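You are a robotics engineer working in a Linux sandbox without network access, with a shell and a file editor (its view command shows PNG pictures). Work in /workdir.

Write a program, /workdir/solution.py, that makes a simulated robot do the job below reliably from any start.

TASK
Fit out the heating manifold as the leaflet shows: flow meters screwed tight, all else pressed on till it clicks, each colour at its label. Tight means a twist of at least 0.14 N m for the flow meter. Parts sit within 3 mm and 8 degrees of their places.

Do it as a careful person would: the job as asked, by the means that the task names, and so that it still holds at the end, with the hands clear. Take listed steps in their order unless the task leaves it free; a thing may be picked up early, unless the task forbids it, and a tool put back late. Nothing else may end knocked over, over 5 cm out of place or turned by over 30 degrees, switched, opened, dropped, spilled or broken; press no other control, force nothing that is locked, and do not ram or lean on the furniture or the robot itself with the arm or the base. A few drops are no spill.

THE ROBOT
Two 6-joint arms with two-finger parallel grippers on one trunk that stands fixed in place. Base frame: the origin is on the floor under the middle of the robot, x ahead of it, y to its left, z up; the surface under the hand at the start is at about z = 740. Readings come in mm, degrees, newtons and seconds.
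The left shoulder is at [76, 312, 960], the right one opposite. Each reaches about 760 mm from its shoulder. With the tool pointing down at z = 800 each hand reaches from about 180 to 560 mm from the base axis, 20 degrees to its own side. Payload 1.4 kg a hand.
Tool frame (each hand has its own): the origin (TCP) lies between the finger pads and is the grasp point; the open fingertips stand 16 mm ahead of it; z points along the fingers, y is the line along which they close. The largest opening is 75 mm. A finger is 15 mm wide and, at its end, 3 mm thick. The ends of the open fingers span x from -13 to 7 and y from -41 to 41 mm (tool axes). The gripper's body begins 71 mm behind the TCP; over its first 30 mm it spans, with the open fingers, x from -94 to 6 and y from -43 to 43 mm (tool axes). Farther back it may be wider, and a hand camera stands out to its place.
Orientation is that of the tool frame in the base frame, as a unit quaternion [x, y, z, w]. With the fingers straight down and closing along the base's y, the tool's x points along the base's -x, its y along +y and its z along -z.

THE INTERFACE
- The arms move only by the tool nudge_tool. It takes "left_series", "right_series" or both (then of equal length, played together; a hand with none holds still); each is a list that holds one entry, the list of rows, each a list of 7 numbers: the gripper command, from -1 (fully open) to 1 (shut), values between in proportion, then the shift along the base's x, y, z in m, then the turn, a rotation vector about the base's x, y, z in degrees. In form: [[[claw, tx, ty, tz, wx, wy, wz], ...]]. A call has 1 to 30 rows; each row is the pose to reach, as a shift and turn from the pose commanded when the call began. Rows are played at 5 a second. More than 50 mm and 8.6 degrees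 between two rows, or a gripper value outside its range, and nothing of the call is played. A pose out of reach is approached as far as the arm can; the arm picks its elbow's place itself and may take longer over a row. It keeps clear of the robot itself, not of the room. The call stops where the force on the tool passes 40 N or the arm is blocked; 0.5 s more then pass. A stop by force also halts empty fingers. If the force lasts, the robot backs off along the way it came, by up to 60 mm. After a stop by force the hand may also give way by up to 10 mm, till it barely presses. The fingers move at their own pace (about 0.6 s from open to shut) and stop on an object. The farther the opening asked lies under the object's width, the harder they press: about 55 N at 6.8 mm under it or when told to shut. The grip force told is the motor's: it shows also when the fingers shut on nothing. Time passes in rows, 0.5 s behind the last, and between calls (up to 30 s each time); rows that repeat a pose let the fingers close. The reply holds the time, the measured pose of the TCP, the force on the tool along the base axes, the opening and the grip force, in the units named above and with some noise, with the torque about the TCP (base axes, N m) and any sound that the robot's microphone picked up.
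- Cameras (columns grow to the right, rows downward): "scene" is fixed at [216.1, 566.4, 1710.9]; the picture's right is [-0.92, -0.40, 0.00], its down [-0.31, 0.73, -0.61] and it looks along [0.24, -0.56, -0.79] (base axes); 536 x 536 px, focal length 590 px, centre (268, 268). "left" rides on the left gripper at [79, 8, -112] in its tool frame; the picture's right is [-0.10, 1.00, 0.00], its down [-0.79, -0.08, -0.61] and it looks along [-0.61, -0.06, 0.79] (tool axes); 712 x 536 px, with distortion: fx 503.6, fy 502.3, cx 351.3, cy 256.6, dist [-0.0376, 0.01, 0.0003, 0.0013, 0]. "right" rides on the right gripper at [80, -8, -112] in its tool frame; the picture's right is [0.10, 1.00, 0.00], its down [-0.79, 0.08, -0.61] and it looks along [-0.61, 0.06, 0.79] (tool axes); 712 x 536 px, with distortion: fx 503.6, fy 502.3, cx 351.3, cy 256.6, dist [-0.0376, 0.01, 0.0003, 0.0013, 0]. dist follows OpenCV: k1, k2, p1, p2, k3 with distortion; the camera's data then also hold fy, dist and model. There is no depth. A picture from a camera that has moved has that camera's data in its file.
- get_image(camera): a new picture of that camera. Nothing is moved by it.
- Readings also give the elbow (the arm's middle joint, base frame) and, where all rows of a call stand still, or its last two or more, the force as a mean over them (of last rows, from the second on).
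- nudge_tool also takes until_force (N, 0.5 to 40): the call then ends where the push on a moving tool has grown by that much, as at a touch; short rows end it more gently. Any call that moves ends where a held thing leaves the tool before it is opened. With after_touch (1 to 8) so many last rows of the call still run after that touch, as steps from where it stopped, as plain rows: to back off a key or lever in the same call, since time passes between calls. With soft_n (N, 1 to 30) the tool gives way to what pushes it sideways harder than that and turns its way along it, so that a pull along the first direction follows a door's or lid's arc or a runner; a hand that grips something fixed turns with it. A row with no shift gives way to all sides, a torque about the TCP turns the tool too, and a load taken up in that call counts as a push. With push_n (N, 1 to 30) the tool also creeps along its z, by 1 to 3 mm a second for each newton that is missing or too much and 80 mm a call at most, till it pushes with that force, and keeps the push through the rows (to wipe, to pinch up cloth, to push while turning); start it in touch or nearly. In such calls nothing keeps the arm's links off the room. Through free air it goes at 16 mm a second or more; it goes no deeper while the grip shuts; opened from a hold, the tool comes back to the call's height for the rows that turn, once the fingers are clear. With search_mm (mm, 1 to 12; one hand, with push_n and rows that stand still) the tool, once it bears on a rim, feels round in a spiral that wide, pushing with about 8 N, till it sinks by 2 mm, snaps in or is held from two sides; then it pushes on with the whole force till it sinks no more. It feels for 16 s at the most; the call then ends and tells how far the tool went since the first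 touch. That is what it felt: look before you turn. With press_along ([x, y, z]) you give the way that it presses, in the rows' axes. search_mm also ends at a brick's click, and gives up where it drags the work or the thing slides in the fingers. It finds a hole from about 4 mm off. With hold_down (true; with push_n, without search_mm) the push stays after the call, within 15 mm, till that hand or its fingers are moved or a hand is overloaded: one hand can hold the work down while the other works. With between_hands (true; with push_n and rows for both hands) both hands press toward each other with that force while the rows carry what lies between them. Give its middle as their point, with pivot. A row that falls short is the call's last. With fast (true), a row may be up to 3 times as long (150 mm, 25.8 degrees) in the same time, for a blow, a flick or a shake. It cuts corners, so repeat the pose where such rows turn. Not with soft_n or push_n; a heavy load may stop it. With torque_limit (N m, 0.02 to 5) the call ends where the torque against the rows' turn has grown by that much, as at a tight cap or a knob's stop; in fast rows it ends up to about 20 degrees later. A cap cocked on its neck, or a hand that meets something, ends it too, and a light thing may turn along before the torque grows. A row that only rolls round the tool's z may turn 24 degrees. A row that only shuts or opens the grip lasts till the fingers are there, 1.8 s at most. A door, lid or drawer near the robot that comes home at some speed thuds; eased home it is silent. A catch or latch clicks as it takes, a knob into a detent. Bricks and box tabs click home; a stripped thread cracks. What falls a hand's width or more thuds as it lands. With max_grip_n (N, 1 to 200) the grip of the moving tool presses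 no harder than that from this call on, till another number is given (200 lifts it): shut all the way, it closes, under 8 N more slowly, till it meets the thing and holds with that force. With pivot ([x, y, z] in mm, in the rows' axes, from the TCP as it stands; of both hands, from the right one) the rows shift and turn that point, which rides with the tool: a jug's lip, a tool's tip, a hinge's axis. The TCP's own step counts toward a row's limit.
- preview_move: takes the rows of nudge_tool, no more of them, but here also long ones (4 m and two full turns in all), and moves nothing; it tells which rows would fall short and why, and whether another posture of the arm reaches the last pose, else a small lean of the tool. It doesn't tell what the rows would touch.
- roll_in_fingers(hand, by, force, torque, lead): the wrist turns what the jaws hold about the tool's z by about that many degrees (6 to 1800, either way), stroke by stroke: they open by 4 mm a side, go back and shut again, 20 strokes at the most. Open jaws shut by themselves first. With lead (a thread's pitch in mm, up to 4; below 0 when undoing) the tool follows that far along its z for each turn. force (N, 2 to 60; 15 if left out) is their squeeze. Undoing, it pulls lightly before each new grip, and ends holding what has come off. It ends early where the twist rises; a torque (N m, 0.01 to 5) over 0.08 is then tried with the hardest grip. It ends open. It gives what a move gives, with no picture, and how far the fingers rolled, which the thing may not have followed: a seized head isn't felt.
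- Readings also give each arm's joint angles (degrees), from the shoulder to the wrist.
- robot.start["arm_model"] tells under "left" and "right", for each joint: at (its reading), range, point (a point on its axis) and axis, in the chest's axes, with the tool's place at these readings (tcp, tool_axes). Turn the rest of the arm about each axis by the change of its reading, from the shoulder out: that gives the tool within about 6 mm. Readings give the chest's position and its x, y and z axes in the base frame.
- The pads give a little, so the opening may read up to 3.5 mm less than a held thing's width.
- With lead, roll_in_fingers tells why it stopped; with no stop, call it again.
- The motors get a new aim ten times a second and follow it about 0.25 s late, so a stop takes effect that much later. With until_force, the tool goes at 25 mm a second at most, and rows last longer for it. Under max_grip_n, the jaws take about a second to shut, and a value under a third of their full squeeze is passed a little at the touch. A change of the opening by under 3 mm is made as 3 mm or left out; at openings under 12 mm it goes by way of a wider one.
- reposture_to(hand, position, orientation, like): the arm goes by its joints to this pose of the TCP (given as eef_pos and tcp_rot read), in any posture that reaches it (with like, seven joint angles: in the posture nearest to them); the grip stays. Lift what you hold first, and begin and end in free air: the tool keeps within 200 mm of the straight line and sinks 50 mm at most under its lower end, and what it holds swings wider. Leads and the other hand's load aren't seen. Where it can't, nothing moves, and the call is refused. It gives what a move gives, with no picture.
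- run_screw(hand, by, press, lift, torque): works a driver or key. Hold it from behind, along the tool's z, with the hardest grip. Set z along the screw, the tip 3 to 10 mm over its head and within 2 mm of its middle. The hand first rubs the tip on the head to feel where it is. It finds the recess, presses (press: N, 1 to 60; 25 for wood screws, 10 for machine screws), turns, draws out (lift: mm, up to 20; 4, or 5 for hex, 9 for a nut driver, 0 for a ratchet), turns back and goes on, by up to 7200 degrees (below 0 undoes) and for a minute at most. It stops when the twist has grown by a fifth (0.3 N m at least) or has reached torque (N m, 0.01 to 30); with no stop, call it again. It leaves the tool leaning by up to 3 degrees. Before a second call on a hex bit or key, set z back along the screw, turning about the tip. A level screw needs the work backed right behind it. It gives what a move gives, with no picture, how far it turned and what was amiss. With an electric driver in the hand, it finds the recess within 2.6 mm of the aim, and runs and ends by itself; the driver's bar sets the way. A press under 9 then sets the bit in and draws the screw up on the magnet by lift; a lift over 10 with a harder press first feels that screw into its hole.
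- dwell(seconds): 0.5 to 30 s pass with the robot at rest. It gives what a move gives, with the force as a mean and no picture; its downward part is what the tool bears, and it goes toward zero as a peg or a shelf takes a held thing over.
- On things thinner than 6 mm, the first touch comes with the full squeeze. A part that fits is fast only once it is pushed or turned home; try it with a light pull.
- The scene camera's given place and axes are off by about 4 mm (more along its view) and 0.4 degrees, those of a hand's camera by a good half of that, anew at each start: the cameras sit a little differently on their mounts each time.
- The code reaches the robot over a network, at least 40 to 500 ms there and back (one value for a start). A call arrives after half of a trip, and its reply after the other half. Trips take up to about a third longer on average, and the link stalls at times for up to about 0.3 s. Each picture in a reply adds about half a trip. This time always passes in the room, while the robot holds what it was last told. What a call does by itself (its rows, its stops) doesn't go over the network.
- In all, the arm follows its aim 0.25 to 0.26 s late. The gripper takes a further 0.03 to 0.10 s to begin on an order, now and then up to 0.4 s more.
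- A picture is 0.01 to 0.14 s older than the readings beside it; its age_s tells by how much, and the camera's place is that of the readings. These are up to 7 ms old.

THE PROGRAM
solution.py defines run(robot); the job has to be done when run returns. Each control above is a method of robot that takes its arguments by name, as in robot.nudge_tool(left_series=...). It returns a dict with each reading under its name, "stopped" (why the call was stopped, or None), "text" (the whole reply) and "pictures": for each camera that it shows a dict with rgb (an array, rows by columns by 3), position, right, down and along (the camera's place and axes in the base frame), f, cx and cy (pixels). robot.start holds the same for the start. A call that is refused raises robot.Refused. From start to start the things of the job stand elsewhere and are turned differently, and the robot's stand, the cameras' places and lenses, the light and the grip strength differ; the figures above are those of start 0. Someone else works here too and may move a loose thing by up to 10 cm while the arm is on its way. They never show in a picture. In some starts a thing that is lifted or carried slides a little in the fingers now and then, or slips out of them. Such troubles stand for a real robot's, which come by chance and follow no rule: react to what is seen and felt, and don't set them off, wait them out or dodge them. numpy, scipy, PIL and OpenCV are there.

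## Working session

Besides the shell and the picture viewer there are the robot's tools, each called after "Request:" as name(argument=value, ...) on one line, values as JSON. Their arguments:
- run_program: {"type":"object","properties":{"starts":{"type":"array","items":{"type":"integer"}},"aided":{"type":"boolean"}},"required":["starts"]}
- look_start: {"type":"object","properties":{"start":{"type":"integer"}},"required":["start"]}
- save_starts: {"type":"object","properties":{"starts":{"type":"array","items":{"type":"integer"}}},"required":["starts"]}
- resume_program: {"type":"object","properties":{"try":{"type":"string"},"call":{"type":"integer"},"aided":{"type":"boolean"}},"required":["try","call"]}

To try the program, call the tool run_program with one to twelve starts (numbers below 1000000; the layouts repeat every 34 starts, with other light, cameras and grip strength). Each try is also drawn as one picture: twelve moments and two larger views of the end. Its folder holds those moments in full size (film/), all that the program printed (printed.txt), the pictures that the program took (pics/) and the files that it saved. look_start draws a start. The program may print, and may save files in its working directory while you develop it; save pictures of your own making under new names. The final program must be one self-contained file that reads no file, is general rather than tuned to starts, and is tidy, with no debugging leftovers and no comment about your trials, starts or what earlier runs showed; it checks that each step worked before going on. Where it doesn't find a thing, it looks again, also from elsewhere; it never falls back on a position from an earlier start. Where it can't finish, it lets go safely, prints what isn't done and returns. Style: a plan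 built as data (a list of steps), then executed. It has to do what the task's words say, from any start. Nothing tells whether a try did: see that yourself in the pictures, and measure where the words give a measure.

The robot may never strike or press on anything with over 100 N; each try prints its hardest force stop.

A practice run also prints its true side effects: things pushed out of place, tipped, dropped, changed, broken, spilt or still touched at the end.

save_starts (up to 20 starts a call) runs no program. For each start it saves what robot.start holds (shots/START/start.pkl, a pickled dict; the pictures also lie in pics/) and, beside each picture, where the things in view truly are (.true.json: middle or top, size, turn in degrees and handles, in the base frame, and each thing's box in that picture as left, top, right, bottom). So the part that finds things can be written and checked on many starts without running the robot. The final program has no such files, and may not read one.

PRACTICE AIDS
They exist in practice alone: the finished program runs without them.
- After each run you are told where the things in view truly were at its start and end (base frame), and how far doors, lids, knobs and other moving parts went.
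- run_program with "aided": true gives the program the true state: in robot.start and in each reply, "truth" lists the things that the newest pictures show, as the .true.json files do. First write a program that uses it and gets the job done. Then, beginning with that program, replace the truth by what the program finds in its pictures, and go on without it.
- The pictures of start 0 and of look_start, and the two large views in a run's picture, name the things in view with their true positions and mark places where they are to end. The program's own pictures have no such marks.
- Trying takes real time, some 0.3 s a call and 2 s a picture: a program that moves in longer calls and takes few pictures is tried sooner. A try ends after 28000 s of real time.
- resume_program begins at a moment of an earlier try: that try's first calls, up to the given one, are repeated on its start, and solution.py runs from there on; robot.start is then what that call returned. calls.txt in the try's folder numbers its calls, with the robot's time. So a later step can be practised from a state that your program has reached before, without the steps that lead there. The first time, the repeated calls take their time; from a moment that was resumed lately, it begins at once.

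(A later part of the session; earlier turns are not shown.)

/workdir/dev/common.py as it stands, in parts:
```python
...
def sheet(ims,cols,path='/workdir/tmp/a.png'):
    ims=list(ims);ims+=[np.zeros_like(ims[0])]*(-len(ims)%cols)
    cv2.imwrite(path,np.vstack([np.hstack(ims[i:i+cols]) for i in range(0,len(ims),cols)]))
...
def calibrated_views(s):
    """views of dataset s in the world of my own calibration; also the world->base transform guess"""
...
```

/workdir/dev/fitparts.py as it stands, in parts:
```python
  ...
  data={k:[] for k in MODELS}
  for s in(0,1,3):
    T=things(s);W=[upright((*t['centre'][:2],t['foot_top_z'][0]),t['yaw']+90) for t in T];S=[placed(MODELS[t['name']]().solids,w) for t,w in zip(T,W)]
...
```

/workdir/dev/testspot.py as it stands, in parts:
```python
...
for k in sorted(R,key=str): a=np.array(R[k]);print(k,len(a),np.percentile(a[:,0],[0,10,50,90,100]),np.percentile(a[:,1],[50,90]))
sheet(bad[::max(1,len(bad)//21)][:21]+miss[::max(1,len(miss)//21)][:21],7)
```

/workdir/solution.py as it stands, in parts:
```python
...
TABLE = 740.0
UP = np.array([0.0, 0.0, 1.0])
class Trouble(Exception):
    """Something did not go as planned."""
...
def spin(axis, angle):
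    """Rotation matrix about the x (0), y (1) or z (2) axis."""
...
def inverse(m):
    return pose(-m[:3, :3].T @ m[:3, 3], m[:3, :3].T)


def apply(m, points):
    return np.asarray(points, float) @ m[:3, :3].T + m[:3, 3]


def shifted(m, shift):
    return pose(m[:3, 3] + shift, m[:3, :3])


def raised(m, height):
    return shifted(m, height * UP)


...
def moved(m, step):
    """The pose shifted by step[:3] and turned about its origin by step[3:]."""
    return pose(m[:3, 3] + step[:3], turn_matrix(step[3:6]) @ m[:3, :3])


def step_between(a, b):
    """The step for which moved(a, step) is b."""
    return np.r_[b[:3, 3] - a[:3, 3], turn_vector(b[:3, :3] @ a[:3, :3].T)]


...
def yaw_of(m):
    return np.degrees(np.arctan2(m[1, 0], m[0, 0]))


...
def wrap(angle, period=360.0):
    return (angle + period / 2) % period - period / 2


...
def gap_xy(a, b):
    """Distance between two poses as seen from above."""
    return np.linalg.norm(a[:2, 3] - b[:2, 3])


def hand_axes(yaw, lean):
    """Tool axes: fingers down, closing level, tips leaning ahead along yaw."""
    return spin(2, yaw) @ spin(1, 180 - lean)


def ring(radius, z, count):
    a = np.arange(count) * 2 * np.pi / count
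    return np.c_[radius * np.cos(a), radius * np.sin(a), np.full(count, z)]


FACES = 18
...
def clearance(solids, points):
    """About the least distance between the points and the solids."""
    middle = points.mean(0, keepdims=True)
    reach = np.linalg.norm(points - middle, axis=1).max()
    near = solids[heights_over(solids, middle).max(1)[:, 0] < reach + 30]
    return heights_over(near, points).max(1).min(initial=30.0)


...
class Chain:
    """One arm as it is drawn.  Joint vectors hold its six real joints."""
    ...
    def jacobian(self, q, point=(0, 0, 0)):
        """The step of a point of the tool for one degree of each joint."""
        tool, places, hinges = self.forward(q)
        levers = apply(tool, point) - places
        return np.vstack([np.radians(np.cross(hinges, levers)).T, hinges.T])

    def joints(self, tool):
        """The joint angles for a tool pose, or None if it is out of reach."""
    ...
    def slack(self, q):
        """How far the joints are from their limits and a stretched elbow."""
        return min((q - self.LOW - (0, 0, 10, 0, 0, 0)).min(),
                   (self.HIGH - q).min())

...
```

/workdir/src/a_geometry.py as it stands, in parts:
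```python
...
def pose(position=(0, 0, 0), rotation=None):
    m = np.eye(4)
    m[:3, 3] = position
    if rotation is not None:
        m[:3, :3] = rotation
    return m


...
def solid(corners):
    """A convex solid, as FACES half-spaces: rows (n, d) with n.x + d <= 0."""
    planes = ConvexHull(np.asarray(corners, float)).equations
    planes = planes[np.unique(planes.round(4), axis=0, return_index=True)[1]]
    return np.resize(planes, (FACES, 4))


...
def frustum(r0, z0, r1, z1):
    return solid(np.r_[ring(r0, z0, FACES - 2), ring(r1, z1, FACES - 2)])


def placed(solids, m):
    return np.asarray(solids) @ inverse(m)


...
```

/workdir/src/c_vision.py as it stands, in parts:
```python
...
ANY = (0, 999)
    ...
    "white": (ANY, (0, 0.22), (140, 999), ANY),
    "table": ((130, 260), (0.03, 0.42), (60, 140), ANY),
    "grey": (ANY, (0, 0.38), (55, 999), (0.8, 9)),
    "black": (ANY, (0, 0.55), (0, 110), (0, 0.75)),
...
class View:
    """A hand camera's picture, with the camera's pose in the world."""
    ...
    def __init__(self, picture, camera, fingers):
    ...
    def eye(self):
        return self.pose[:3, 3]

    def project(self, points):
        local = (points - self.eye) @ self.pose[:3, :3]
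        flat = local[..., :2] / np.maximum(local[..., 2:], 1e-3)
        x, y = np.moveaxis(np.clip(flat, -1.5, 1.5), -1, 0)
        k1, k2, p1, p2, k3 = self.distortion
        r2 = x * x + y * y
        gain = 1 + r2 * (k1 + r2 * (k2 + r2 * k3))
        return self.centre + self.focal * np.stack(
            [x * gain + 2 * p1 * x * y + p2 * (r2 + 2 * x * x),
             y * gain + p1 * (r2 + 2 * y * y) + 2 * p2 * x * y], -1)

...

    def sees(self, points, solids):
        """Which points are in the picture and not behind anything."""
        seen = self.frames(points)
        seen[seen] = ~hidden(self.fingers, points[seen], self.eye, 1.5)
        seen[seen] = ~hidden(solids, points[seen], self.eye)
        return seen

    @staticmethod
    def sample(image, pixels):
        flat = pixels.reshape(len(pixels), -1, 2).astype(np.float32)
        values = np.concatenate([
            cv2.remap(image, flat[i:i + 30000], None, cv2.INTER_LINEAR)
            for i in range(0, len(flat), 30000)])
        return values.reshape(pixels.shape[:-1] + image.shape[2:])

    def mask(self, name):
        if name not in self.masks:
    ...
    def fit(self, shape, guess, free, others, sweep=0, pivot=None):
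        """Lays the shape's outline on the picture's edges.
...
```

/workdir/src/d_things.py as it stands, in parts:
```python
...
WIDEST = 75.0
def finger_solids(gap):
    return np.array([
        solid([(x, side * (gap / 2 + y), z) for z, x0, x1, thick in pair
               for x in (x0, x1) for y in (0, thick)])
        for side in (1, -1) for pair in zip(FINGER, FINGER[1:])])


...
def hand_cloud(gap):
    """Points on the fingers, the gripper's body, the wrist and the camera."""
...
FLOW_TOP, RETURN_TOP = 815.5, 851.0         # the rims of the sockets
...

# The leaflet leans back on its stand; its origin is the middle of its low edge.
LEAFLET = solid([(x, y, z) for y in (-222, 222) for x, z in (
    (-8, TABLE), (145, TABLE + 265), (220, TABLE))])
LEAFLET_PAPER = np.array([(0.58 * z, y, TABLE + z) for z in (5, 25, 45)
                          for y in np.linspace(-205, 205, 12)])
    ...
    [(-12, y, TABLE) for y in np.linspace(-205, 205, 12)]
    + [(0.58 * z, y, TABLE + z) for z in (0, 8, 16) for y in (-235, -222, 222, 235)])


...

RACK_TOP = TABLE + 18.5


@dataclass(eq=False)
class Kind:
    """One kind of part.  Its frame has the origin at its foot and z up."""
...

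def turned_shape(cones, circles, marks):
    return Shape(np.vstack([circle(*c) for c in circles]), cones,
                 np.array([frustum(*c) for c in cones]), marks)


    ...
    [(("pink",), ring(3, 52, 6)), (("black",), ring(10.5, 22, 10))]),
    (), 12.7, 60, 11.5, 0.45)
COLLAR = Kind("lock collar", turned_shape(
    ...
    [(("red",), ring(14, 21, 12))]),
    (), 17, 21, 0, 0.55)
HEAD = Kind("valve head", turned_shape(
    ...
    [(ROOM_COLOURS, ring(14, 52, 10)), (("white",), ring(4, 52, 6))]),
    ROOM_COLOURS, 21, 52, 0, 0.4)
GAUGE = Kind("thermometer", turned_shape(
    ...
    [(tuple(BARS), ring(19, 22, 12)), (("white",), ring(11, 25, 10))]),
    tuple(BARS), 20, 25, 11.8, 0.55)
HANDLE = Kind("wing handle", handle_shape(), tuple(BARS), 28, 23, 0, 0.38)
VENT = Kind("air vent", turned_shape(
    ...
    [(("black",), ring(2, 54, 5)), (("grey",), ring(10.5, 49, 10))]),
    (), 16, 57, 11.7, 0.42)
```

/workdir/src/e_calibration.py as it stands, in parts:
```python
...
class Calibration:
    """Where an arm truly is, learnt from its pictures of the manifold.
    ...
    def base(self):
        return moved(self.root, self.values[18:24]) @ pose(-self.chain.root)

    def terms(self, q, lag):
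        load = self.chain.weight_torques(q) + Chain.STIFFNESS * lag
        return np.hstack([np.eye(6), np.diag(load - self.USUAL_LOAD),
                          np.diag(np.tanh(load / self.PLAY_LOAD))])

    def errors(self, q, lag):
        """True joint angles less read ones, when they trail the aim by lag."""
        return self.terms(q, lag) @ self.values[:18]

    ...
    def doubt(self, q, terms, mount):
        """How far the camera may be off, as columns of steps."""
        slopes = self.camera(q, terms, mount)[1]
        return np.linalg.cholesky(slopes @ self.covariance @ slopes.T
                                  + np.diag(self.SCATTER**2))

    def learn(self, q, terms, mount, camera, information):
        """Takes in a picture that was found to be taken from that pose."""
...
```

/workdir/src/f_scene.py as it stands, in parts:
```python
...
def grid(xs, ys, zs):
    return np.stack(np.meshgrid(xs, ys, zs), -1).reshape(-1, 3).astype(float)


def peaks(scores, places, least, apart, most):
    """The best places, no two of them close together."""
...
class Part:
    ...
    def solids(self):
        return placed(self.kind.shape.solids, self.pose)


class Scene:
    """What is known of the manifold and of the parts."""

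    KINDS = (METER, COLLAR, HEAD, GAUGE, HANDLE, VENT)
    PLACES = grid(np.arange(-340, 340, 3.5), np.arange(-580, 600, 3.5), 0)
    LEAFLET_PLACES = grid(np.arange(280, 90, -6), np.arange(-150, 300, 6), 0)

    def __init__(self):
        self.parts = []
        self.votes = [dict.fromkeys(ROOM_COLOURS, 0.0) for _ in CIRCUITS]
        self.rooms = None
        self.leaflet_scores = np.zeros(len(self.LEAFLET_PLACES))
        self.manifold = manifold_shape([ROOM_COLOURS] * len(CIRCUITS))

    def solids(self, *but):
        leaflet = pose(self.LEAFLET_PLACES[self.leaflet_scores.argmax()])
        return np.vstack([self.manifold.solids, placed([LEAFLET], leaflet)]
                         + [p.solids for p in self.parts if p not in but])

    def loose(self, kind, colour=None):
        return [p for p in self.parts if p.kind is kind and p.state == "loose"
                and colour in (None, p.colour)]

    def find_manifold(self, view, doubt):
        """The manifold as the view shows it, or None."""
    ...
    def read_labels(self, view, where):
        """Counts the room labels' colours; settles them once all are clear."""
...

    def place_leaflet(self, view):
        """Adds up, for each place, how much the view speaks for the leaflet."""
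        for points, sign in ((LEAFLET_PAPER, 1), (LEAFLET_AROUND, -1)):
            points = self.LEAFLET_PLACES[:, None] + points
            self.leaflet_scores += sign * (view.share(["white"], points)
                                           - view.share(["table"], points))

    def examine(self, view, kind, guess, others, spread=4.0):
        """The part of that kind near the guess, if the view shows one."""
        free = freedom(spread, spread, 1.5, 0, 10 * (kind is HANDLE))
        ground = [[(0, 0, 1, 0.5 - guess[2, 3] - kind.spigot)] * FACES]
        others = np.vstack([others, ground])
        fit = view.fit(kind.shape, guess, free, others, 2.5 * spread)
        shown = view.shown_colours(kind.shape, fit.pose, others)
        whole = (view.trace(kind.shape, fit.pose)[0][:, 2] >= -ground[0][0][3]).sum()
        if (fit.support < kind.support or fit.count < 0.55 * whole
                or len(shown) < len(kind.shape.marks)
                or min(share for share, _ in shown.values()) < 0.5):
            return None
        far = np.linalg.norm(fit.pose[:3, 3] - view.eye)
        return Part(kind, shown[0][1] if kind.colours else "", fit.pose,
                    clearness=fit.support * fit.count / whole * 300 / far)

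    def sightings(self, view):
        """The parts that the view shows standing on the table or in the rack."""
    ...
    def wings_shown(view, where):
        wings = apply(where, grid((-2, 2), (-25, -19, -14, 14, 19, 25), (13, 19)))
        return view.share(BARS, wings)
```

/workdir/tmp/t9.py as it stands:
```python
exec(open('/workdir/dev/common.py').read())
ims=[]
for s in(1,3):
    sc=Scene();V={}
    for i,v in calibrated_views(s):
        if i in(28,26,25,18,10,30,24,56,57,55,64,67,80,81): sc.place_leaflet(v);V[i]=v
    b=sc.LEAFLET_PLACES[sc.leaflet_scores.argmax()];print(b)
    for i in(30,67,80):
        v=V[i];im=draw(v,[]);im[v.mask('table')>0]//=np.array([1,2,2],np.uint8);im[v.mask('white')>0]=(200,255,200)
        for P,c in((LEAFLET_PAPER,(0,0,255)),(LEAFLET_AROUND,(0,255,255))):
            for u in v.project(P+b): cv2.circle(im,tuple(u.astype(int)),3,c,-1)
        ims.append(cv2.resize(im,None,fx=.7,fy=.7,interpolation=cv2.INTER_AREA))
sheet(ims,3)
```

View /workdir/tmp/a.png

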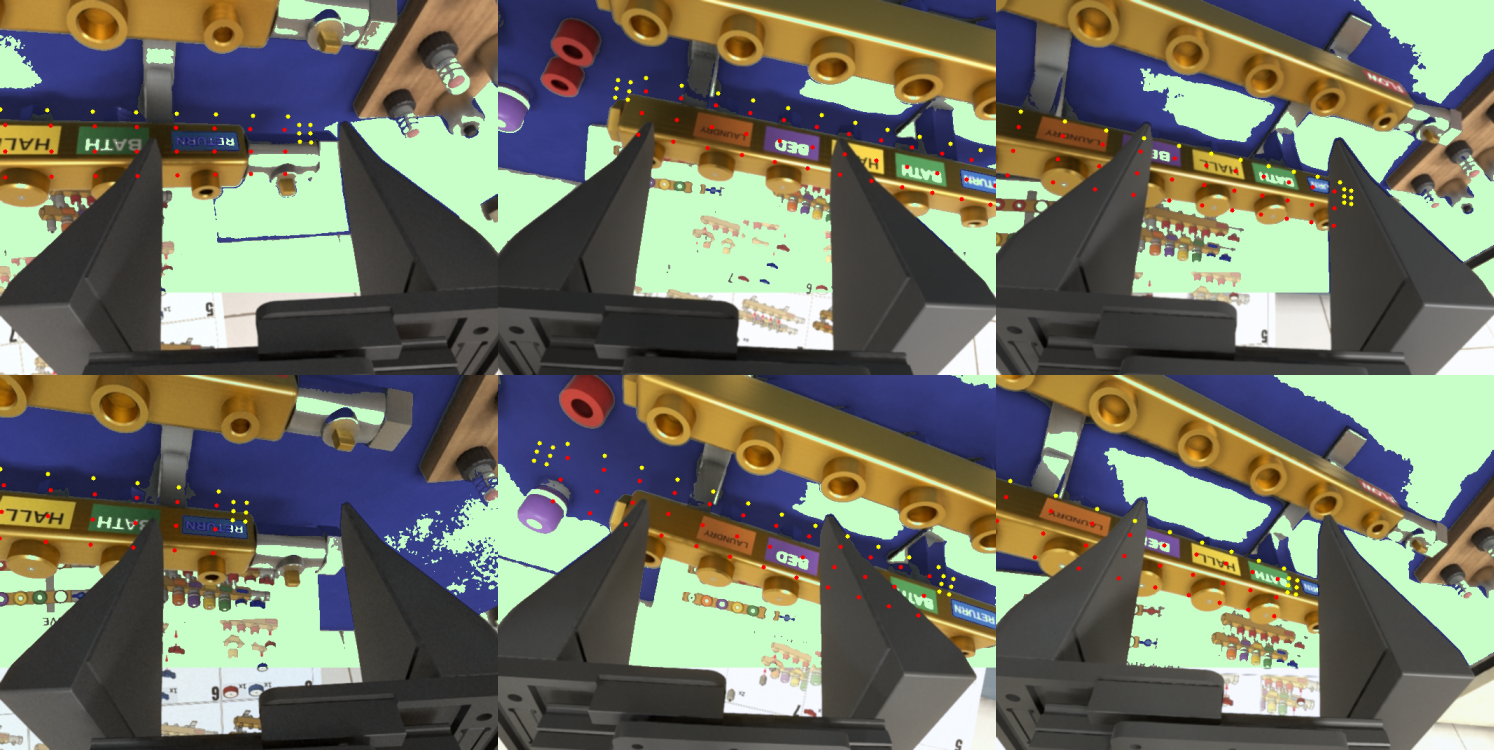

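```bash
cd /workdir && python - <<'E'
s=open('src/d_things.py').read()
old=s[s.index("LEAFLET_PAPER ="):s.index("(-235, -222, 222, 235)])\n")+len("(-235, -222, 222, 235)])\n")]
new='''LEAFLET_BORDER = np.array(    # pairs of points just inside and just outside it
    [((4, y, TABLE + 7), (-9, y, TABLE)) for y in np.linspace(-205, 205, 16)]
    + [[(0.58 * z, side * y, TABLE + z) for y in (205, 222)]
       for z in range(4, 60, 8) for side in (1, -1)])
'''
s=s.replace(old,new)
open('src/d_things.py','w').write(s)
s=open('src/f_scene.py').read()
old=s[s.index("        for points, sign in ((LEAFLET_PAPER"):s.index("    def examine")]
new='''        pixels = view.project(self.LEAFLET_PLACES[:, None, None] + LEAFLET_BORDER)
        paper, beside = np.moveaxis(view.sample(view.tones[2], pixels), -1, 0)
        plain = view.sample(view.mask("plain"), pixels).min(-1)
        self.leaflet_scores += (plain * np.clip(paper / (beside + 1) - 1.15, 0, 0.3)).sum(1)

''' 
s=s.replace(old,new)
s=s.replace('''                or min(share for share, _ in shown.values()) < 0.5):''','''                or min(share for share, _ in shown.values()) < 0.5
                or kind is HANDLE and self.wings_shown(view, fit.pose) < 0.6):''')
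open('src/f_scene.py','w').write(s)
s=open('src/c_vision.py').read()
s=s.replace('''    "table": ((130, 260), (0.03, 0.42), (60, 140), ANY),
''','''    "plain": (ANY, (0, 0.4), (75, 999), ANY),
''')
open('src/c_vision.py','w').write(s)
s=open('tmp/t9.py').read()
s=s.replace("im[v.mask('table')>0]//=np.array([1,2,2],np.uint8);im[v.mask('white')>0]=(200,255,200)","").replace("LEAFLET_PAPER","LEAFLET_BORDER[:,0]").replace("LEAFLET_AROUND","LEAFLET_BORDER[:,1]").replace("in(1,3)","in(0,1,3)").replace("print(b)","print(b,sc.leaflet_scores.max(),[(p,sc.leaflet_scores[(sc.LEAFLET_PLACES==p).all(1)]) for p in peaks(sc.leaflet_scores,sc.LEAFLET_PLACES,0,40,3)])").replace("in(30,67,80)","in(30,67,58)").replace("80,81)","80,81,58)")
open('tmp/t9.py','w').write(s)
E
python tmp/t9.py
```

```text
[214.00 120.00   0.00] 35.289436995983124 [(array([214.00, 120.00,   0.00]), array([35.29])), (array([214.00, 180.00,   0.00]), array([20.21])), (array([220.00, 264.00,   0.00]), array([19.62]))]
[202.00 -36.00   0.00] 13.276768803596497 [(array([202.00, -36.00,   0.00]), array([13.28])), (array([262.00, -78.00,   0.00]), array([11.52])), (array([280.00, -30.00,   0.00]), array([10.75]))]
[118.00  60.00   0.00] 13.96278566122055 [(array([118.00,  60.00,   0.00]), array([13.96])), (array([202.00,  72.00,   0.00]), array([13.45])), (array([274.00, 198.00,   0.00]), array([11.01]))]
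```

View /workdir/tmp/a.png

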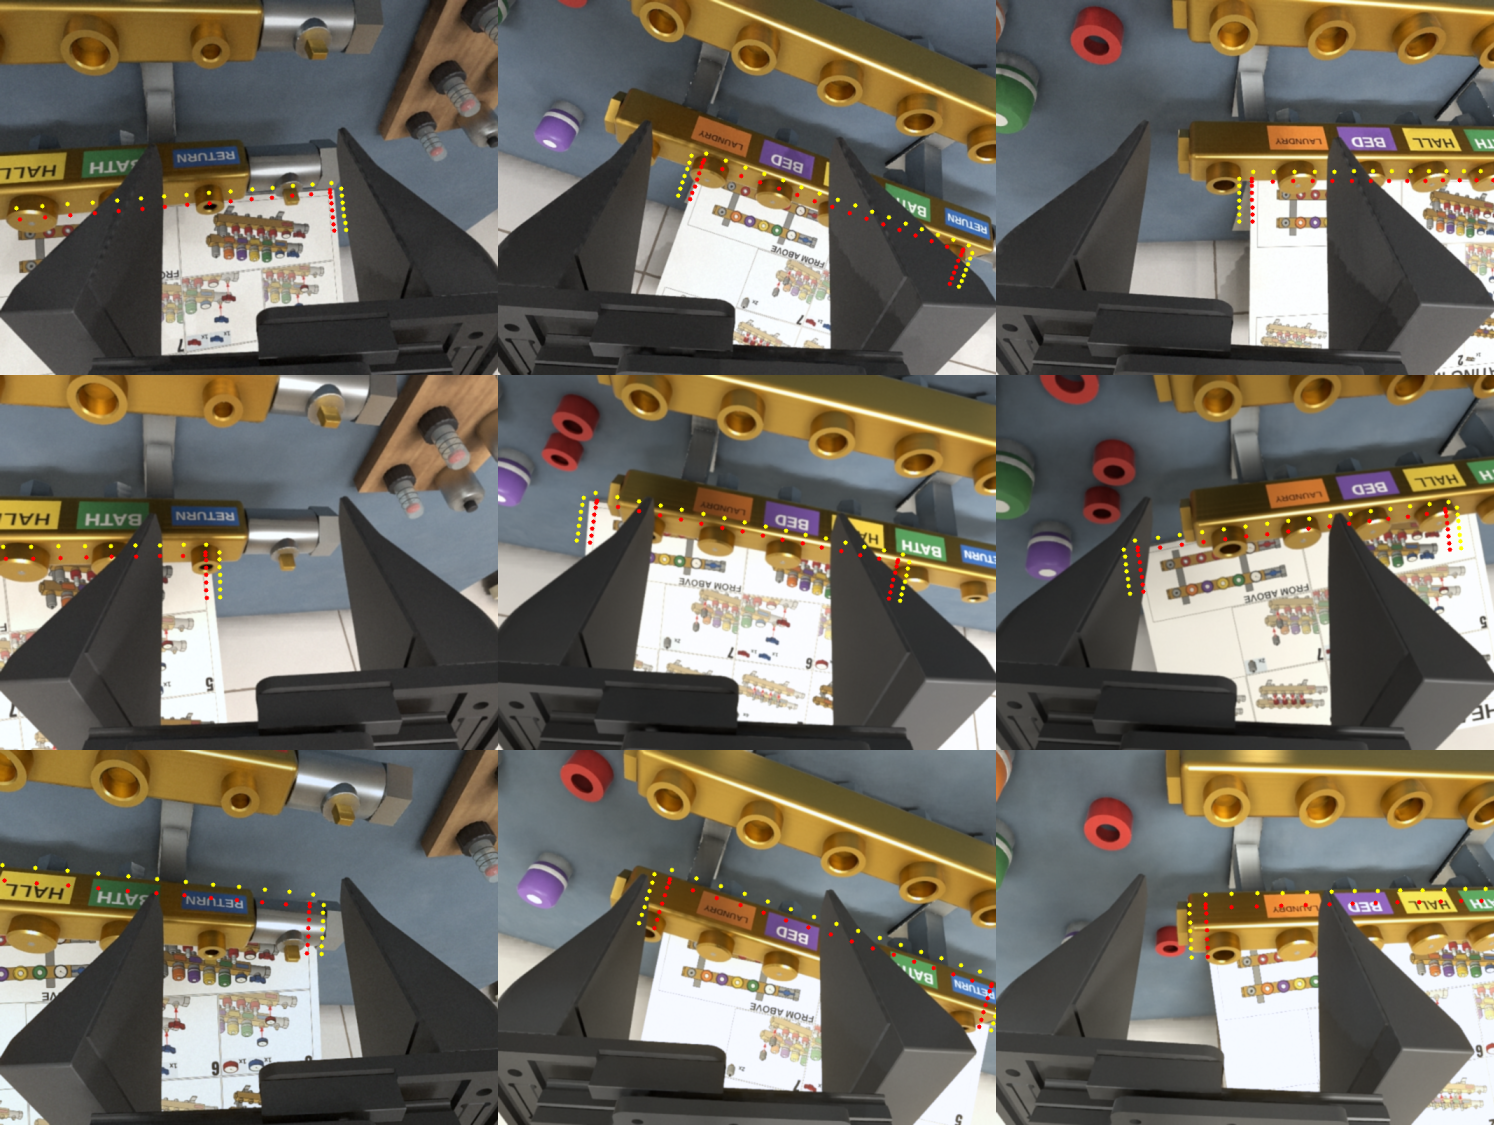

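```bash
cd /workdir && python - <<'E'
s=open('src/d_things.py').read()
old=s[s.index("# The leaflet leans back"):s.index("for side in (1, -1)])\n",s.index("LEAFLET_BORDER"))+len("for side in (1, -1)])\n")]
new='''# The leaflet leans back behind the manifold.  These are pairs of points just
# inside and just outside its left lower corner.
LEAFLET_CORNER = np.array(
    [((4, y, TABLE + 7), (-8, y, TABLE)) for y in range(-60, 0, 8)]
    + [[(0.58 * z, y, TABLE + z) for y in (-6, 6)] for z in range(4, 70, 6)])
'''
s=s.replace(old,new)
open('src/d_things.py','w').write(s)
s=open('src/f_scene.py').read()
s=s.replace('''    LEAFLET_PLACES = grid(np.arange(280, 90, -6), np.arange(-150, 300, 6), 0)
''','''    CORNERS = {1: grid(np.arange(170, 240, 6), np.arange(400, 50, -5), 0),
               -1: grid(np.arange(170, 240, 6), np.arange(-300, 30, 5), 0)}
''')
s=s.replace('''        self.leaflet_scores = np.zeros(len(self.LEAFLET_PLACES))
''','''        self.corner_scores = dict.fromkeys(self.CORNERS, 0)
        self.leaflet = np.zeros((0, FACES, 4))
''')
s=s.replace('''        leaflet = pose(self.LEAFLET_PLACES[self.leaflet_scores.argmax()])
        return np.vstack([self.manifold.solids, placed([LEAFLET], leaflet)]
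''','''        return np.vstack([self.manifold.solids, self.leaflet]
''')
old=s[s.index("    def place_leaflet"):s.index("    def examine")]
new='''    def place_leaflet(self, view):
        """Adds up the evidence for the leaflet's corners, bright on dark."""
        corners = []
        for side, places in self.CORNERS.items():
            pixels = view.project(places[:, None, None] + LEAFLET_CORNER * (1, side, 1))
            paper, beside = np.moveaxis(view.sample(view.tones[2], pixels), -1, 0)
            plain = view.sample(view.mask("plain"), pixels).min(-1)
            contrast = np.clip(paper / (beside + 1) - 1.15, 0, 0.3)
            self.corner_scores[side] += (plain * contrast).sum(1)
            corner = places[self.corner_scores[side].argmax()] + (-6, 6 * side, TABLE)
            corners += [corner, corner + (150, 0, 260), corner + (220, 0, 0)]
        self.leaflet = solid(corners)[None]
        self.dbg = corners[0], corners[3]

'''
s=s.replace(old,new)
open('src/f_scene.py','w').write(s)
E
cat > tmp/t9.py <<'E'
exec(open('/workdir/dev/common.py').read())
for s in(0,1,3):
    sc=Scene()
    for i,v in calibrated_views(s):
        if i in(28,26,25,18,10,30,24,56,57,55,64,67,80,81,58,72,73,7,43): sc.place_leaflet(v)
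    for side in(1,-1): print(s,[(p[:2].tolist(),round(float(sc.corner_scores[side][(sc.CORNERS[side]==p).all(1)][0]),1)) for p in peaks(sc.corner_scores[side],sc.CORNERS[side],0,30,3)])
E
python tmp/t9.py; sed -i '/self.dbg/d' src/f_scene.py
```

```text
0 [([218.0, 335.0], 50.2), ([212.0, 305.0], 23.3), ([212.0, 245.0], 22.2)]
0 [([200.0, -90.0], 33.2), ([200.0, -25.0], 29.0), ([206.0, -55.0], 12.3)]
1 [([170.0, 190.0], 13.9), ([236.0, 185.0], 12.2), ([182.0, 220.0], 10.6)]
1 [([206.0, -250.0], 20.9), ([194.0, -185.0], 13.0), ([188.0, -110.0], 12.7)]
3 [([170.0, 285.0], 12.7), ([206.0, 315.0], 11.1), ([224.0, 370.0], 9.4)]
3 [([194.0, -140.0], 26.5), ([188.0, -80.0], 15.3), ([176.0, 0.0], 13.7)]
```

```bash
cd /workdir && python - <<'E'
s=open('src/d_things.py').read()
old=s[s.index("# The leaflet leans back"):s.index("for z in range(4, 70, 6)])\n")+len("for z in range(4, 70, 6)])\n")]
s=s.replace("\n"+old,"")
open('src/d_things.py','w').write(s)
s=open('src/f_scene.py').read()
s=s.replace(s[s.index("    CORNERS = {"):s.index("\n    def __init__(self):\n        self.parts")],"")
s=s.replace('''        self.corner_scores = dict.fromkeys(self.CORNERS, 0)
        self.leaflet = np.zeros((0, FACES, 4))
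''','')
s=s.replace('''        return np.vstack([self.manifold.solids, self.leaflet]
                         + [p.solids for p in self.parts if p not in but])
''','''        return np.vstack([self.manifold.solids]
                         + [p.solids for p in self.parts if p not in but])

    def obstacles(self, *but):
        """The things, the rack, and the strip where the leaflet leans back."""
        beside = [p.pose[1, 3] for p in self.parts if p.pose[0, 3] + p.kind.radius > 180]
        ends = (max([-270] + [y + 55 for y in beside if y < 0]),
                min([350] + [y - 55 for y in beside if y > 150]))
        leaflet = solid([(x, y, z) for y in ends for x, z in (
            (195, TABLE), (345, TABLE + 260), (420, TABLE))])
        rack = [placed(RACK_PIECE, pose((*p.pose[:2, 3], 0))) for p in self.parts
                if p.kind.spigot and abs(p.pose[2, 3] - p.kind.stands) < 3.5]
        return np.vstack([self.solids(*but), [leaflet] + rack])
''')
s=s.replace(s[s.index("    def place_leaflet"):s.index("    def examine")],"")
open('src/f_scene.py','w').write(s)
s=open('src/d_things.py').read()
s=s.replace("RACK_TOP = TABLE + 18.5\n","RACK_TOP = TABLE + 18.5\nRACK_PIECE = frustum(50, TABLE, 50, RACK_TOP)\n")
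open('src/d_things.py','w').write(s)
s=open('src/c_vision.py').read()
s=s.replace('''    "plain": (ANY, (0, 0.4), (75, 999), ANY),
''','')
open('src/c_vision.py','w').write(s)
s=open('dev/testspot.py').read()
s=s.replace(s[s.index("    for i,v in calibrated_views(s):\n        if i in(28"):s.index("    for i,v in calibrated_views(s):\n        if i%2")],"").replace("if i%2:","if i%2==0:").replace("e<9","e<11").replace("sheet(bad","bad+=[np.zeros((200,200,3),np.uint8)];sheet(bad")
open('dev/testspot.py','w').write(s)
E
time python dev/testspot.py
```

```text
0.47685832977294923
0.513390244507208
0.4540094109468682
('air vent', True) 28 [0.48 0.50 0.59 0.66 0.69] [1.68 5.60]
('air vent', np.False_) 1 [0.50 0.50 0.50 0.50 0.50] [11.44 11.44]
('flow meter', True) 60 [0.43 0.52 0.64 0.75 0.83] [2.01 3.95]
('lock collar', 'miss') 1 [0.00 0.00 0.00 0.00 0.00] [0.00 0.00]
('lock collar', True) 68 [0.76 0.82 0.87 0.89 0.90] [1.83 2.97]
('thermometer', 'miss') 2 [0.00 0.00 0.00 0.00 0.00] [0.00 0.00]
('thermometer', True) 1 [0.89 0.89 0.89 0.89 0.89] [0.28 0.28]
('valve head', True) 45 [0.48 0.51 0.60 0.76 0.79] [1.60 2.87]
('wing handle', 'miss') 4 [0.00 0.00 0.00 0.00 0.00] [0.00 0.00]
('wing handle', np.False_) 1 [0.38 0.38 0.38 0.38 0.38] [1.38 1.38]
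('wing handle', np.True_) 7 [0.46 0.47 0.52 0.71 0.71] [2.72 3.06]
real	0m57.734s
user	0m57.355s
sys	0m1.166s
```

```bash
cd /workdir && python - <<'E'
s=open('src/d_things.py').read()
s=s.replace("RACK_PIECE = frustum(50, TABLE, 50, RACK_TOP)\n","")
old=s[s.index("@dataclass(eq=False)\nclass Kind:"):s.index("def turned_shape")]
new='''@dataclass(frozen=True)
class Grip:
    """Where the pads take a part."""
    width: float
    height: float           # of the pads' grasp point over the part's foot
    pad: float              # that point's z in the tool frame
    lowest: float           # the fingertips stay this high over the foot
    turns: tuple = ()       # the tool's yaws on the part, where not any will do


@dataclass(eq=False)
class Kind:
    """One kind of part.  Its frame has the origin at its foot and z up."""
    name: str
    shape: Shape
    colours: tuple          # what it comes in, as shown by its first mark
    radius: float
    height: float
    spigot: float           # how much of it is sunk when it stands in the rack
    support: float          # the least support that a true sighting has
    grips: tuple
    symmetry: float = 0     # the least turn that looks alike; 0 if it is round

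    @property
    def stands(self):
        return RACK_TOP - self.spigot if self.spigot else TABLE

    @property
    def cloud(self):
        return np.vstack([ring(self.radius, z, 8) for z in (0, self.height)])


'''
s=s.replace(old,new)
s=s.replace("(), 12.7, 60, 11.5, 0.45)","(), 12.7, 60, 11.5, 0.42, (Grip(25.4, 21, 9, 13),))")
s=s.replace("(), 17, 21, 0, 0.55)","(), 17, 21, 0, 0.55, (Grip(34, 13, 8, 3),))")
s=s.replace("ROOM_COLOURS, 21, 52, 0, 0.4)","ROOM_COLOURS, 21, 52, 0, 0.4, (Grip(42, 38, 5, 20), Grip(42, 42, 9, 20)))")
s=s.replace("20, 25, 11.8, 0.55)","20, 25, 11.8, 0.55, (Grip(40, 20, 10, 13),))")
s=s.replace("28, 23, 0, 0.38)","28, 23, 0, 0.38,\n              (Grip(56, 17, 9, 4, (0, 180)), Grip(15, 11, 10, 2.5, (90, -90))), 180)")
s=s.replace("16, 57, 11.7, 0.42)","16, 57, 11.7, 0.42, (Grip(32, 33, 4, 14), Grip(32, 39, 9, 14)))")
open('src/d_things.py','w').write(s)
s=open('src/f_scene.py').read()
s=s.replace(s[s.index("        rack = [placed"):s.index("    def loose(")],"        return np.vstack([self.solids(*but), [leaflet]])\n\n")
s=s.replace('"""The things, the rack, and the strip','"""The things, and the strip')
s=s.replace('''    @staticmethod
    def wings_shown''','''    def take_stock(self, view):
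        """Brings the list of loose parts up to date with the view."""
        seen = self.sightings(view)
        for new in seen:
            near = [p for p in self.parts if p.state == "loose"
                    and gap_xy(p.pose, new.pose) < 24]
            same = [p for p in near if str(p) == str(new)]
            if same and (new.clearness > 0.8 * same[0].clearness):
                same[0].pose, same[0].clearness = new.pose, new.clearness
            elif all(p.clearness < new.clearness for p in near) and not same:
                self.parts = [p for p in self.parts if p not in near] + [new]
        return seen

    @staticmethod
    def wings_shown''')
open('src/f_scene.py','w').write(s)
E
cat > src/g_arm.py <<'E'


# ------------------------------------------------------------------ an arm

class Arm:
    """Drives one soft arm by its true joint angles, the "links"."""

    # The aim has to lead each joint by this many degrees to make it move.
    FRICTION = np.array([0.45, 1.45, 0.95, 0.88, 0.72, 0.62])
    SLOP = np.array([0.08, 0.14, 0.3, 0.16, 0.11, 0.1])   # of where it stops
    PARKED = np.array([-36.0, 5, 94, 78, 90, -20])

    def __init__(self, robot, side):
        self.robot, self.side = robot, side
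        self.chain = Chain(side)
        self.calibration = Calibration(self.chain)
        self.friction, self.sag = self.FRICTION.copy(), np.zeros(6)
        self.opening = WIDEST
        self.held = self.in_hand = None     # a part, and its pose in the tool
        self.sounds = ""
        self.read(robot.start)
        self.aim = self.q

    def read(self, reply):
        """Takes over a reply's readings; the TCP's sharpens the joints'."""
        q = np.delete(np.array(reply[f"{self.side}_joint angles"], float), 2)
        slopes = self.chain.jacobian(q)[:3]
        miss = reply[f"{self.side}_eef_pos"] - self.chain.tool(q)[:3, 3]
        self.q = q + slopes.T @ np.linalg.solve(slopes @ slopes.T + 8 * np.eye(3), miss)
        self.gap = float(reply[f"{self.side}_finger_gap"])
        self.reply = reply

    @property
    def links(self):
        return self.q + self.calibration.errors(self.q, self.q - self.aim)

    @property
    def tool(self):
        return self.tool_at(self.links)

    def tool_at(self, links):
        return self.calibration.base @ self.chain.tool(links)

    def links_for(self, tool):
        return self.chain.joints(inverse(self.calibration.base) @ tool)

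    def bearing(self, point):
        """The yaw of the line from the shoulder to a point."""
        x, y, _ = point - apply(self.calibration.base, self.chain.root)
        return np.degrees(np.arctan2(y, x))

    def slopes(self, links, point=(0, 0, 0)):
        turn = np.kron(np.eye(2), self.calibration.base[:3, :3])
        return turn @ self.chain.jacobian(links, point)

    def lag_under(self, links, load, point):
        """How far the joints yield to a force and a torque on the tool."""
        load = np.r_[load, np.zeros(6 - len(load))]
        torques = self.slopes(links, point).T @ (load * np.repeat([0.18 / np.pi, 1], 3))
        return torques / Chain.STIFFNESS

    def aim_for(self, links, way=0, load=(), point=(0, 0, 0)):
        """The aim that brings the joints there, as they move that way and
        the point of the tool bears that load."""
        lag = self.lag_under(links, load, point) if len(load) else np.zeros(6)
        q = links - self.calibration.values[:6]
        q = links - self.calibration.errors(q, lag)
        return q - lag + self.sag + self.friction * way

    def play(self, aims, **options):
        """Plays joint aims as rows; tells why the robot stopped, if it did."""
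        rows, last = [], self.aim
        for aim in np.clip(aims, Chain.LOW + 1, Chain.HIGH - 1):
            step = step_between(self.chain.tool(last), self.chain.tool(aim))
            count = int(max(np.linalg.norm(step[:3]) / 36, np.linalg.norm(step[3:]) / 7,
                            abs(aim - last).max() / 7)) + 1
            rows += list(np.linspace(last, aim, count + 1)[1:])
            last = aim
        self.sounds = ""
        claw = 1 - 2 * self.opening / WIDEST
        for first in range(0, len(rows), 30):
            start, batch = self.chain.tool(self.aim), rows[first:first + 30]
            steps = [step_between(start, self.chain.tool(aim)) for aim in batch]
            series = [[[claw, *(s[:3] / 1000), *s[3:]] for s in steps]]
            self.read(self.robot.nudge_tool(**{f"{self.side}_series": series}, **options))
            self.sounds += self.reply["text"].lower()
            self.aim = batch[-1]
            if self.reply["stopped"]:
                self.aim = self.q
                return self.reply["stopped"]
        return None

    def aims_along(self, path, loads=None, point=(0, 0, 0)):
        ways = np.clip(np.diff([self.links, *path], axis=0) / 0.08, -1, 1)
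        loads = [()] * len(path) if loads is None else loads
        return [self.aim_for(*row, point) for row in zip(path, ways, loads)]

    def follow(self, path, rest=1):
        """Moves through free air, and learns the joints' friction from it."""
        trail = np.array([self.links, *path])
        aims = self.aims_along(path)
        stopped = self.play(aims + aims[-1:] * rest)
        if stopped:
            raise Trouble(f"the {self.side} arm was stopped: {stopped}")
        way = np.sign(trail[-1] - trail[-2])
        sliding = (abs(trail[-1] - trail[-2]) > 0.1) & (way * (trail[-1] - trail[-4:][0]) > 0.8)
        miss = np.clip(trail[-1] - self.links, -1, 1) * sliding
        self.sag += 0.3 * miss
        self.friction = np.clip(self.friction + 0.2 * miss * way,
                                0.6 * self.FRICTION, 1.6 * self.FRICTION)

    def straight(self, start, end, pitch=12.0):
        """The joint path along a straight line of tool poses."""
        step = step_between(start, end)
        count = int(max(np.linalg.norm(step[:3]), 3 * np.linalg.norm(step[3:])) / pitch) + 1
        path = [self.links_for(moved(start, step * k / count)) for k in range(1, count + 1)]
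        if any(links is None for links in path):
            raise Trouble(f"the {self.side} arm cannot reach that far")
        return path

    def slide(self, tool, pitch=12.0):
        self.follow(self.straight(self.tool, tool, pitch))

    def settle(self, tool, within, point=(0, 0, 0), tries=5):
        """Nudges the joints that help most till the tool's point is in place."""
        weights = np.array([1, 1, 0.5, 0.6, 0.6, 0.4])
        extra, last_way = np.zeros(6), np.zeros(6)
        for _ in range(tries):
            links = self.links
            miss = weights * step_between(self.tool @ pose(point), tool @ pose(point))
            if np.linalg.norm(miss) < within:
                break
            slopes = weights[:, None] * self.slopes(links, point)
            options = []
            for used in itertools.product((0, 1), repeat=6):
                some = slopes * used
                move = np.linalg.solve(some.T @ some + 0.05 * np.eye(6), some.T @ miss)
                options.append((((miss - some @ move)**2).sum()
                                + ((some * self.SLOP)**2).sum() / 2, tuple(move)))
            move = np.array(min(options)[1])
            way = np.sign(move)
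            if not way.any():
                break
            extra *= way == last_way
            if self.play([self.aim_for(links + move, way) + extra] * 2):
                raise Trouble(f"the {self.side} arm was stopped")
            extra, last_way = extra + 0.8 * (links + move - self.links) * abs(way), way

    def set_fingers(self, opening, **options):
        self.opening = min(opening, WIDEST)
        self.play([self.aim] * 2, **options)

    def cloud(self, opening=None):
        points = hand_cloud(round(max(self.opening, self.gap) if opening is None else opening))
        if self.held:
            points = np.vstack([points, apply(self.in_hand, self.held.kind.cloud)])
        return points

    def look(self):
        picture = self.robot.get_image(camera=self.side)["pictures"][self.side]
        told = pose(picture["position"],
                    np.c_[picture["right"], picture["down"], picture["along"]])
        self.sight = (self.q, self.calibration.terms(self.q, self.q - self.aim),
                      inverse(self.chain.tool(self.q)) @ told)
        return View(picture, self.calibration.camera(*self.sight)[0],
                    placed(finger_solids(self.gap), self.tool))
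E
cat > src/h_planning.py <<'E'


# ---------------------------------------------------------------- planning

AIRWAY = TABLE + 78     # above any loose part, also one that has been moved


def room(arm, tools, obstacles, opening=None):
    """The least room that the hand has at any of these tool poses."""
    cloud = arm.cloud(opening)
    return min(clearance(obstacles, apply(tool, cloud)) for tool in tools)


def route(arm, goal, obstacles):
    """A joint path to a tool pose: up, across with room to spare, and down."""
    start, cloud = arm.tool, arm.cloud()
    for margin, level in itertools.product((18, 8), AIRWAY + np.array([0, 35, 70, 100, 130])):
        ups = [raised(tool, max(0, level + 4 - apply(tool, cloud)[:, 2].min()))
               for tool in (start, goal)]
        try:
            rise, fall = arm.straight(start, ups[0], 20), arm.straight(ups[1], goal, 15)
        except Trouble:
            continue
        first, last = rise[-1], arm.links_for(ups[1])
        if last is None:
            continue
        far = np.linalg.norm(step_between(*ups)[:3])
        count = int(max(far / 28, abs(last - first).max() / 5)) + 1
        across = list(np.linspace(first, last, count + 1)[1:])
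        tools = [arm.tool_at(links) for links in across]
        ends = room(arm, ups, obstacles)
        if (min(apply(tool, cloud)[:, 2].min() for tool in tools) > AIRWAY - 8
                and min(ends, room(arm, tools, obstacles)) > margin):
            return (rise * (ups[0][2, 3] > start[2, 3]) + across
                    + fall * (ups[1][2, 3] > goal[2, 3]))
    raise Trouble(f"the {arm.side} arm finds no free way")


def viewpoint(arm, target, swing, lean, far, obstacles):
    """A tool pose from which the camera has the target ahead of the fingers."""
    sight = np.array([79.0, 0, -113]) + far * spin(1, -21)[:, 2]
    for share, more, back in itertools.product((1, 0.5, 0), (0, 8, -8, 16, 24), (0, 40, 90)):
        axes = hand_axes(arm.bearing(target) + share * swing, lean + more)
        tool = pose(target - axes @ (sight + back * spin(1, -21)[:, 2]), axes)
        links = arm.links_for(tool)
        if (links is not None and arm.chain.slack(links) > 8
                and apply(tool, arm.cloud())[:, 2].min() > AIRWAY + 10
                and room(arm, [tool], obstacles) > 25):
            return tool
    return None


@dataclass
class Hold:
    """One arm's way of holding a part: the same at the pick and at the place."""
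    arm: Arm
    grip: Grip
    lean: float

    def tool(self, where, yaw):
        grip, axes = self.grip, hand_axes(yaw, self.lean)
        droop = -min(axes[2] @ (x, 0, 17 - grip.pad) for x in (-5, 6.5))
        point = where[:3, 3] + max(grip.height, grip.lowest + droop) * UP
        return pose(point - grip.pad * axes[:, 2], axes)

    def worth(self, where, yaw, obstacles, play):
        """How well the hand gets to a part there, its fingers that much wider."""
        arm, tool = self.arm, self.tool(where, yaw)
        links = arm.links_for(tool)
        if links is None or arm.chain.slack(links) < 6:
            return -np.inf
        tools = [tool, raised(tool, 20), raised(tool, 45), backed(tool, 25), backed(tool, 60)]
        cloud = hand_cloud(round(self.grip.width + play))
        if (any(arm.links_for(t) is None for t in tools[1:])
                or apply(tool, cloud[cloud[:, 2] < -55])[:, 2].min() < TABLE + 8):
            return -np.inf
        free = np.inf
        for t in tools:
            free = min(free, clearance(obstacles, apply(t, cloud)))
            if free < 1:
                return -np.inf
        return (2 * min(free - 6, 0) + 0.4 * min(arm.chain.slack(links) - 22, 0)
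                - 0.04 * abs(wrap(yaw - arm.bearing(where[:3, 3]))))


def backed(tool, by):
    return shifted(tool, -by * tool[:3, 2])


@dataclass
class Carry:
    """A part's way from where it stands to another place, in one hand."""
    hold: Hold
    pick_yaw: float
    place_yaw: float
    place: np.ndarray
    worth: float


PICK_PLAY, PLACE_PLAY = 14.0, 7.0


def best_carry(arms, kind, start, end, obstacles, steepest):
    """The best way for one hand to bring a part from start to end, or None."""
    best = None
    for arm, grip in itertools.product(arms, kind.grips):
        ahead = [arm.bearing(where[:3, 3]) for where in (start, end)]
        if grip.turns:
            picks = [yaw_of(start) + turn for turn in grip.turns]
            places = [yaw_of(end) + turn for turn in grip.turns]
        else:
            picks, places = (yaw + np.arange(-64, 65, 8) for yaw in ahead)
        for lean in range(10, int(steepest) + 1, 4):
            if best and best.worth > -0.25 * lean:
                break
            hold = Hold(arm, grip, lean)
            if not all(any(arm.links_for(hold.tool(where, yaw)) is not None for yaw in yaws)
                       for where, yaws in ((start, picks), (end, places))):
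                continue
            pick = max((hold.worth(start, yaw, obstacles, PICK_PLAY), yaw) for yaw in picks)
            if pick[0] == -np.inf:
                continue
            place = max((hold.worth(end, yaw, obstacles, PLACE_PLAY), yaw) for yaw in places)
            worth = pick[0] + place[0] - 0.25 * lean
            if worth > (best.worth if best else -np.inf):
                best = Carry(hold, pick[1], place[1], end, worth)
    return best
E
cat > src/i_worker.py <<'E'


# -------------------------------------------------------------- the worker

class Worker:
    """Both arms, with what they know of the scene."""

    # Views of the manifold: target x and y, swing off the bearing, lean, range.
    CALIBRATION_VIEWS = [(0, 70, 10, 22, 320), (0, 60, 45, 12, 290), (0, 100, -35, 15, 280),
                         (-10, 0, 0, 8, 300), (20, -40, 20, 38, 260), (0, 150, 40, 32, 260),
                         (-30, 20, -25, 36, 240)]

    def __init__(self, robot):
        self.robot = robot
        self.scene = Scene()
        self.arms = self.left, self.right = Arm(robot, "left"), Arm(robot, "right")
        self.out = set(self.arms)       # the arms that are not parked

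    def park(self, arm):
        if arm in self.out:
            arm.follow(route(arm, arm.tool_at(Arm.PARKED), self.scene.obstacles(arm.held)))
            self.out.remove(arm)

    def travel(self, arm, tool):
        for other in self.arms:
            if other is not arm:
                self.park(other)
        self.out.add(arm)
        arm.follow(route(arm, tool, self.scene.obstacles(arm.held)))

    def look_at(self, arm, target, swing, lean, far):
        tool = viewpoint(arm, np.array(target, float), swing, lean, far,
                         self.scene.obstacles(arm.held))
        if tool is None:
            return None
        self.travel(arm, tool)
        return arm.look()

    def register(self, arm, view):
        """Learns from the manifold in the view, and tells where it seems to be."""
        fit = self.scene.find_manifold(view, arm.calibration.doubt(*arm.sight))
        if fit is None:
            return None
        camera = inverse(fit.pose) @ view.pose
        arm.calibration.learn(*arm.sight, camera, fit.information)
        view.move_to(arm.calibration.camera(*arm.sight)[0])
        return view.pose @ inverse(camera)

    def calibrate(self, arm):
        hand = arm.chain.sense[0] * -1
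        pending = [(x, hand * y + 30 * (hand < 0), hand * swing, lean, far)
                   for x, y, swing, lean, far in self.CALIBRATION_VIEWS] * 2
        for x, y, *view in pending:
            view = self.look_at(arm, (x, y, FLOW_TOP), *view)
            manifold = view and self.register(arm, view)
            if manifold is not None:
                self.scene.read_labels(view, manifold)
            if len(arm.calibration.sights) >= len(self.CALIBRATION_VIEWS):
                return
        if len(arm.calibration.sights) < 4:
            raise Trouble(f"the {arm.side} camera does not find the manifold")
E
python - <<'E'
s=open('/workdir/src/c_vision.py').read()
s=s.replace('''    def project(self, points):''','''    def move_to(self, camera):
        self.fingers = placed(self.fingers, camera @ inverse(self.pose))
        self.pose = camera

    def project(self, points):''')
open('/workdir/src/c_vision.py','w').write(s)
E
cat > dev/hooks.py <<'E'

# ======================= DEV =======================
import pickle,time,traceback,sys
np.set_printoptions(precision=1,suppress=True,linewidth=200,floatmode='fixed')
DEVLOG=open('dev.txt','w');VIEWS=[];NCALL=[0]
def say(*a):
    print(f'[{NCALL[0]}]',*[round(float(x),2) if isinstance(x,(float,np.floating)) else x for x in a],file=DEVLOG,flush=True)
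class Spy:
    def __init__(s,r): s.r=r;s.start=r.start;s.Refused=r.Refused
    def __getattr__(s,n):
        def f(**k):
            r=getattr(s.r,n)(**k);NCALL[0]+=1
            odd=[l for l in r.get('text','').split('\n') if l and not l.startswith(('time','left_','right_','chest','left joints','right joints'))]
            if odd and n!='get_image': say('   >>',' / '.join(odd)[:400])
            if 'pictures' in r and n=='get_image': s.pic=r['pictures'][k['camera']]
            return r
        return f
_look=Arm.look
def look(s):
    v=_look(s);p=dict(s.robot.pic);p['rgb']=cv2.imencode('.jpg',p['rgb'],[1,96,cv2.IMWRITE_JPEG_SAMPLING_FACTOR,cv2.IMWRITE_JPEG_SAMPLING_FACTOR_444])[1]
    v.rec=dict(call=NCALL[0],pic=p,side=s.side,pose=v.pose,gap=s.gap,tool=s.tool,fits=[],parts=[(q.kind.name,q.colour,q.pose.copy(),q.state) for q in WORKER[0].scene.parts],held=s.held and (s.held.kind.name,s.in_hand.copy()));VIEWS.append(v.rec);return v
Arm.look=look
_mv=View.move_to
def mv(s,c):
    s.rec['tool']=c@inverse(s.pose)@s.rec['tool'];_mv(s,c);s.rec['pose']=c
View.move_to=mv
_reg=Worker.register
def reg(s,arm,view):
    c=view.pose;m=_reg(s,arm,view);view.rec['manifold']=m
    say('view',len(VIEWS)-1,arm.side,'manifold',None if m is None else step_between(c,inverse(m)@view.pose));return m
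Worker.register=reg
WORKER=[None];_init=Worker.__init__
def init(s,r): WORKER[0]=s;_init(s,r)
Worker.__init__=init
def guarded(f):
    def run(robot):
        t=time.time()
        try: f(Spy(robot))
        except BaseException: say(traceback.format_exc());print(traceback.format_exc()[-900:])
        finally: say('real time',time.time()-t,'cpu',time.process_time());pickle.dump(VIEWS,open('views.pkl','wb'))
    return run
E
cat > dev/exp3.py <<'E'

def main(robot):
    w=Worker(robot)
    for arm in w.arms:
        if arm is w.right: arm.calibration.root[:3,3]=apply(w.left.calibration.base,arm.chain.root)
        w.calibrate(arm);say(arm.calibration.values,arm.friction*10,arm.sag*10,w.scene.rooms)
        for x,y,sw in ([(-130,380,0),(-20,370,0),(90,370,0)] if arm is w.left else [(-170,-170,0),(-150,-350,0),(-20,-340,0),(110,-330,0),(140,-200,35)]):
            v=w.look_at(arm,(x,y,TABLE+20),sw,14,340)
            if v: say('view',len(VIEWS)-1,[(str(p),p.pose[:3,3].round().tolist(),round(float(p.clearness),2)) for p in w.scene.take_stock(v)])
    for p in w.scene.parts: say(p,p.pose[:3,3],yaw_of(p.pose),p.clearness)
    arm=w.right;rng=np.random.default_rng(0)
    for k in range(8):
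        t=pose((-50+100*(k%2),rng.uniform(-130,30),915),hand_axes(25+rng.uniform(-15,15),25+10*(k%2)));w.travel(arm,raised(t,20));arm.slide(t,7);o=[]
        for i in range(5):
            o.append(step_between(arm.tool,t)[:3]);n=NCALL[0];arm.settle(t,.7,tries=i+1 if 0 else 1) if 0 else None
            break
        pl=arm.play
        def play(a,**kw): r=pl(a,**kw);o.append(step_between(arm.tool,t)[:3]);return r
        arm.play=play;arm.settle(t,.7,tries=7);del arm.play;say('settle',*o)
    w.park(arm)
run=guarded(main)
E
cat > mk.sh <<'E'
#!/bin/bash
cd /workdir; cat src/*.py "${@/#/dev/}" > solution.py; python -c "import solution"
E
chmod +x mk.sh; ./mk.sh hooks.py exp3.py
```

```text
(no output)
```

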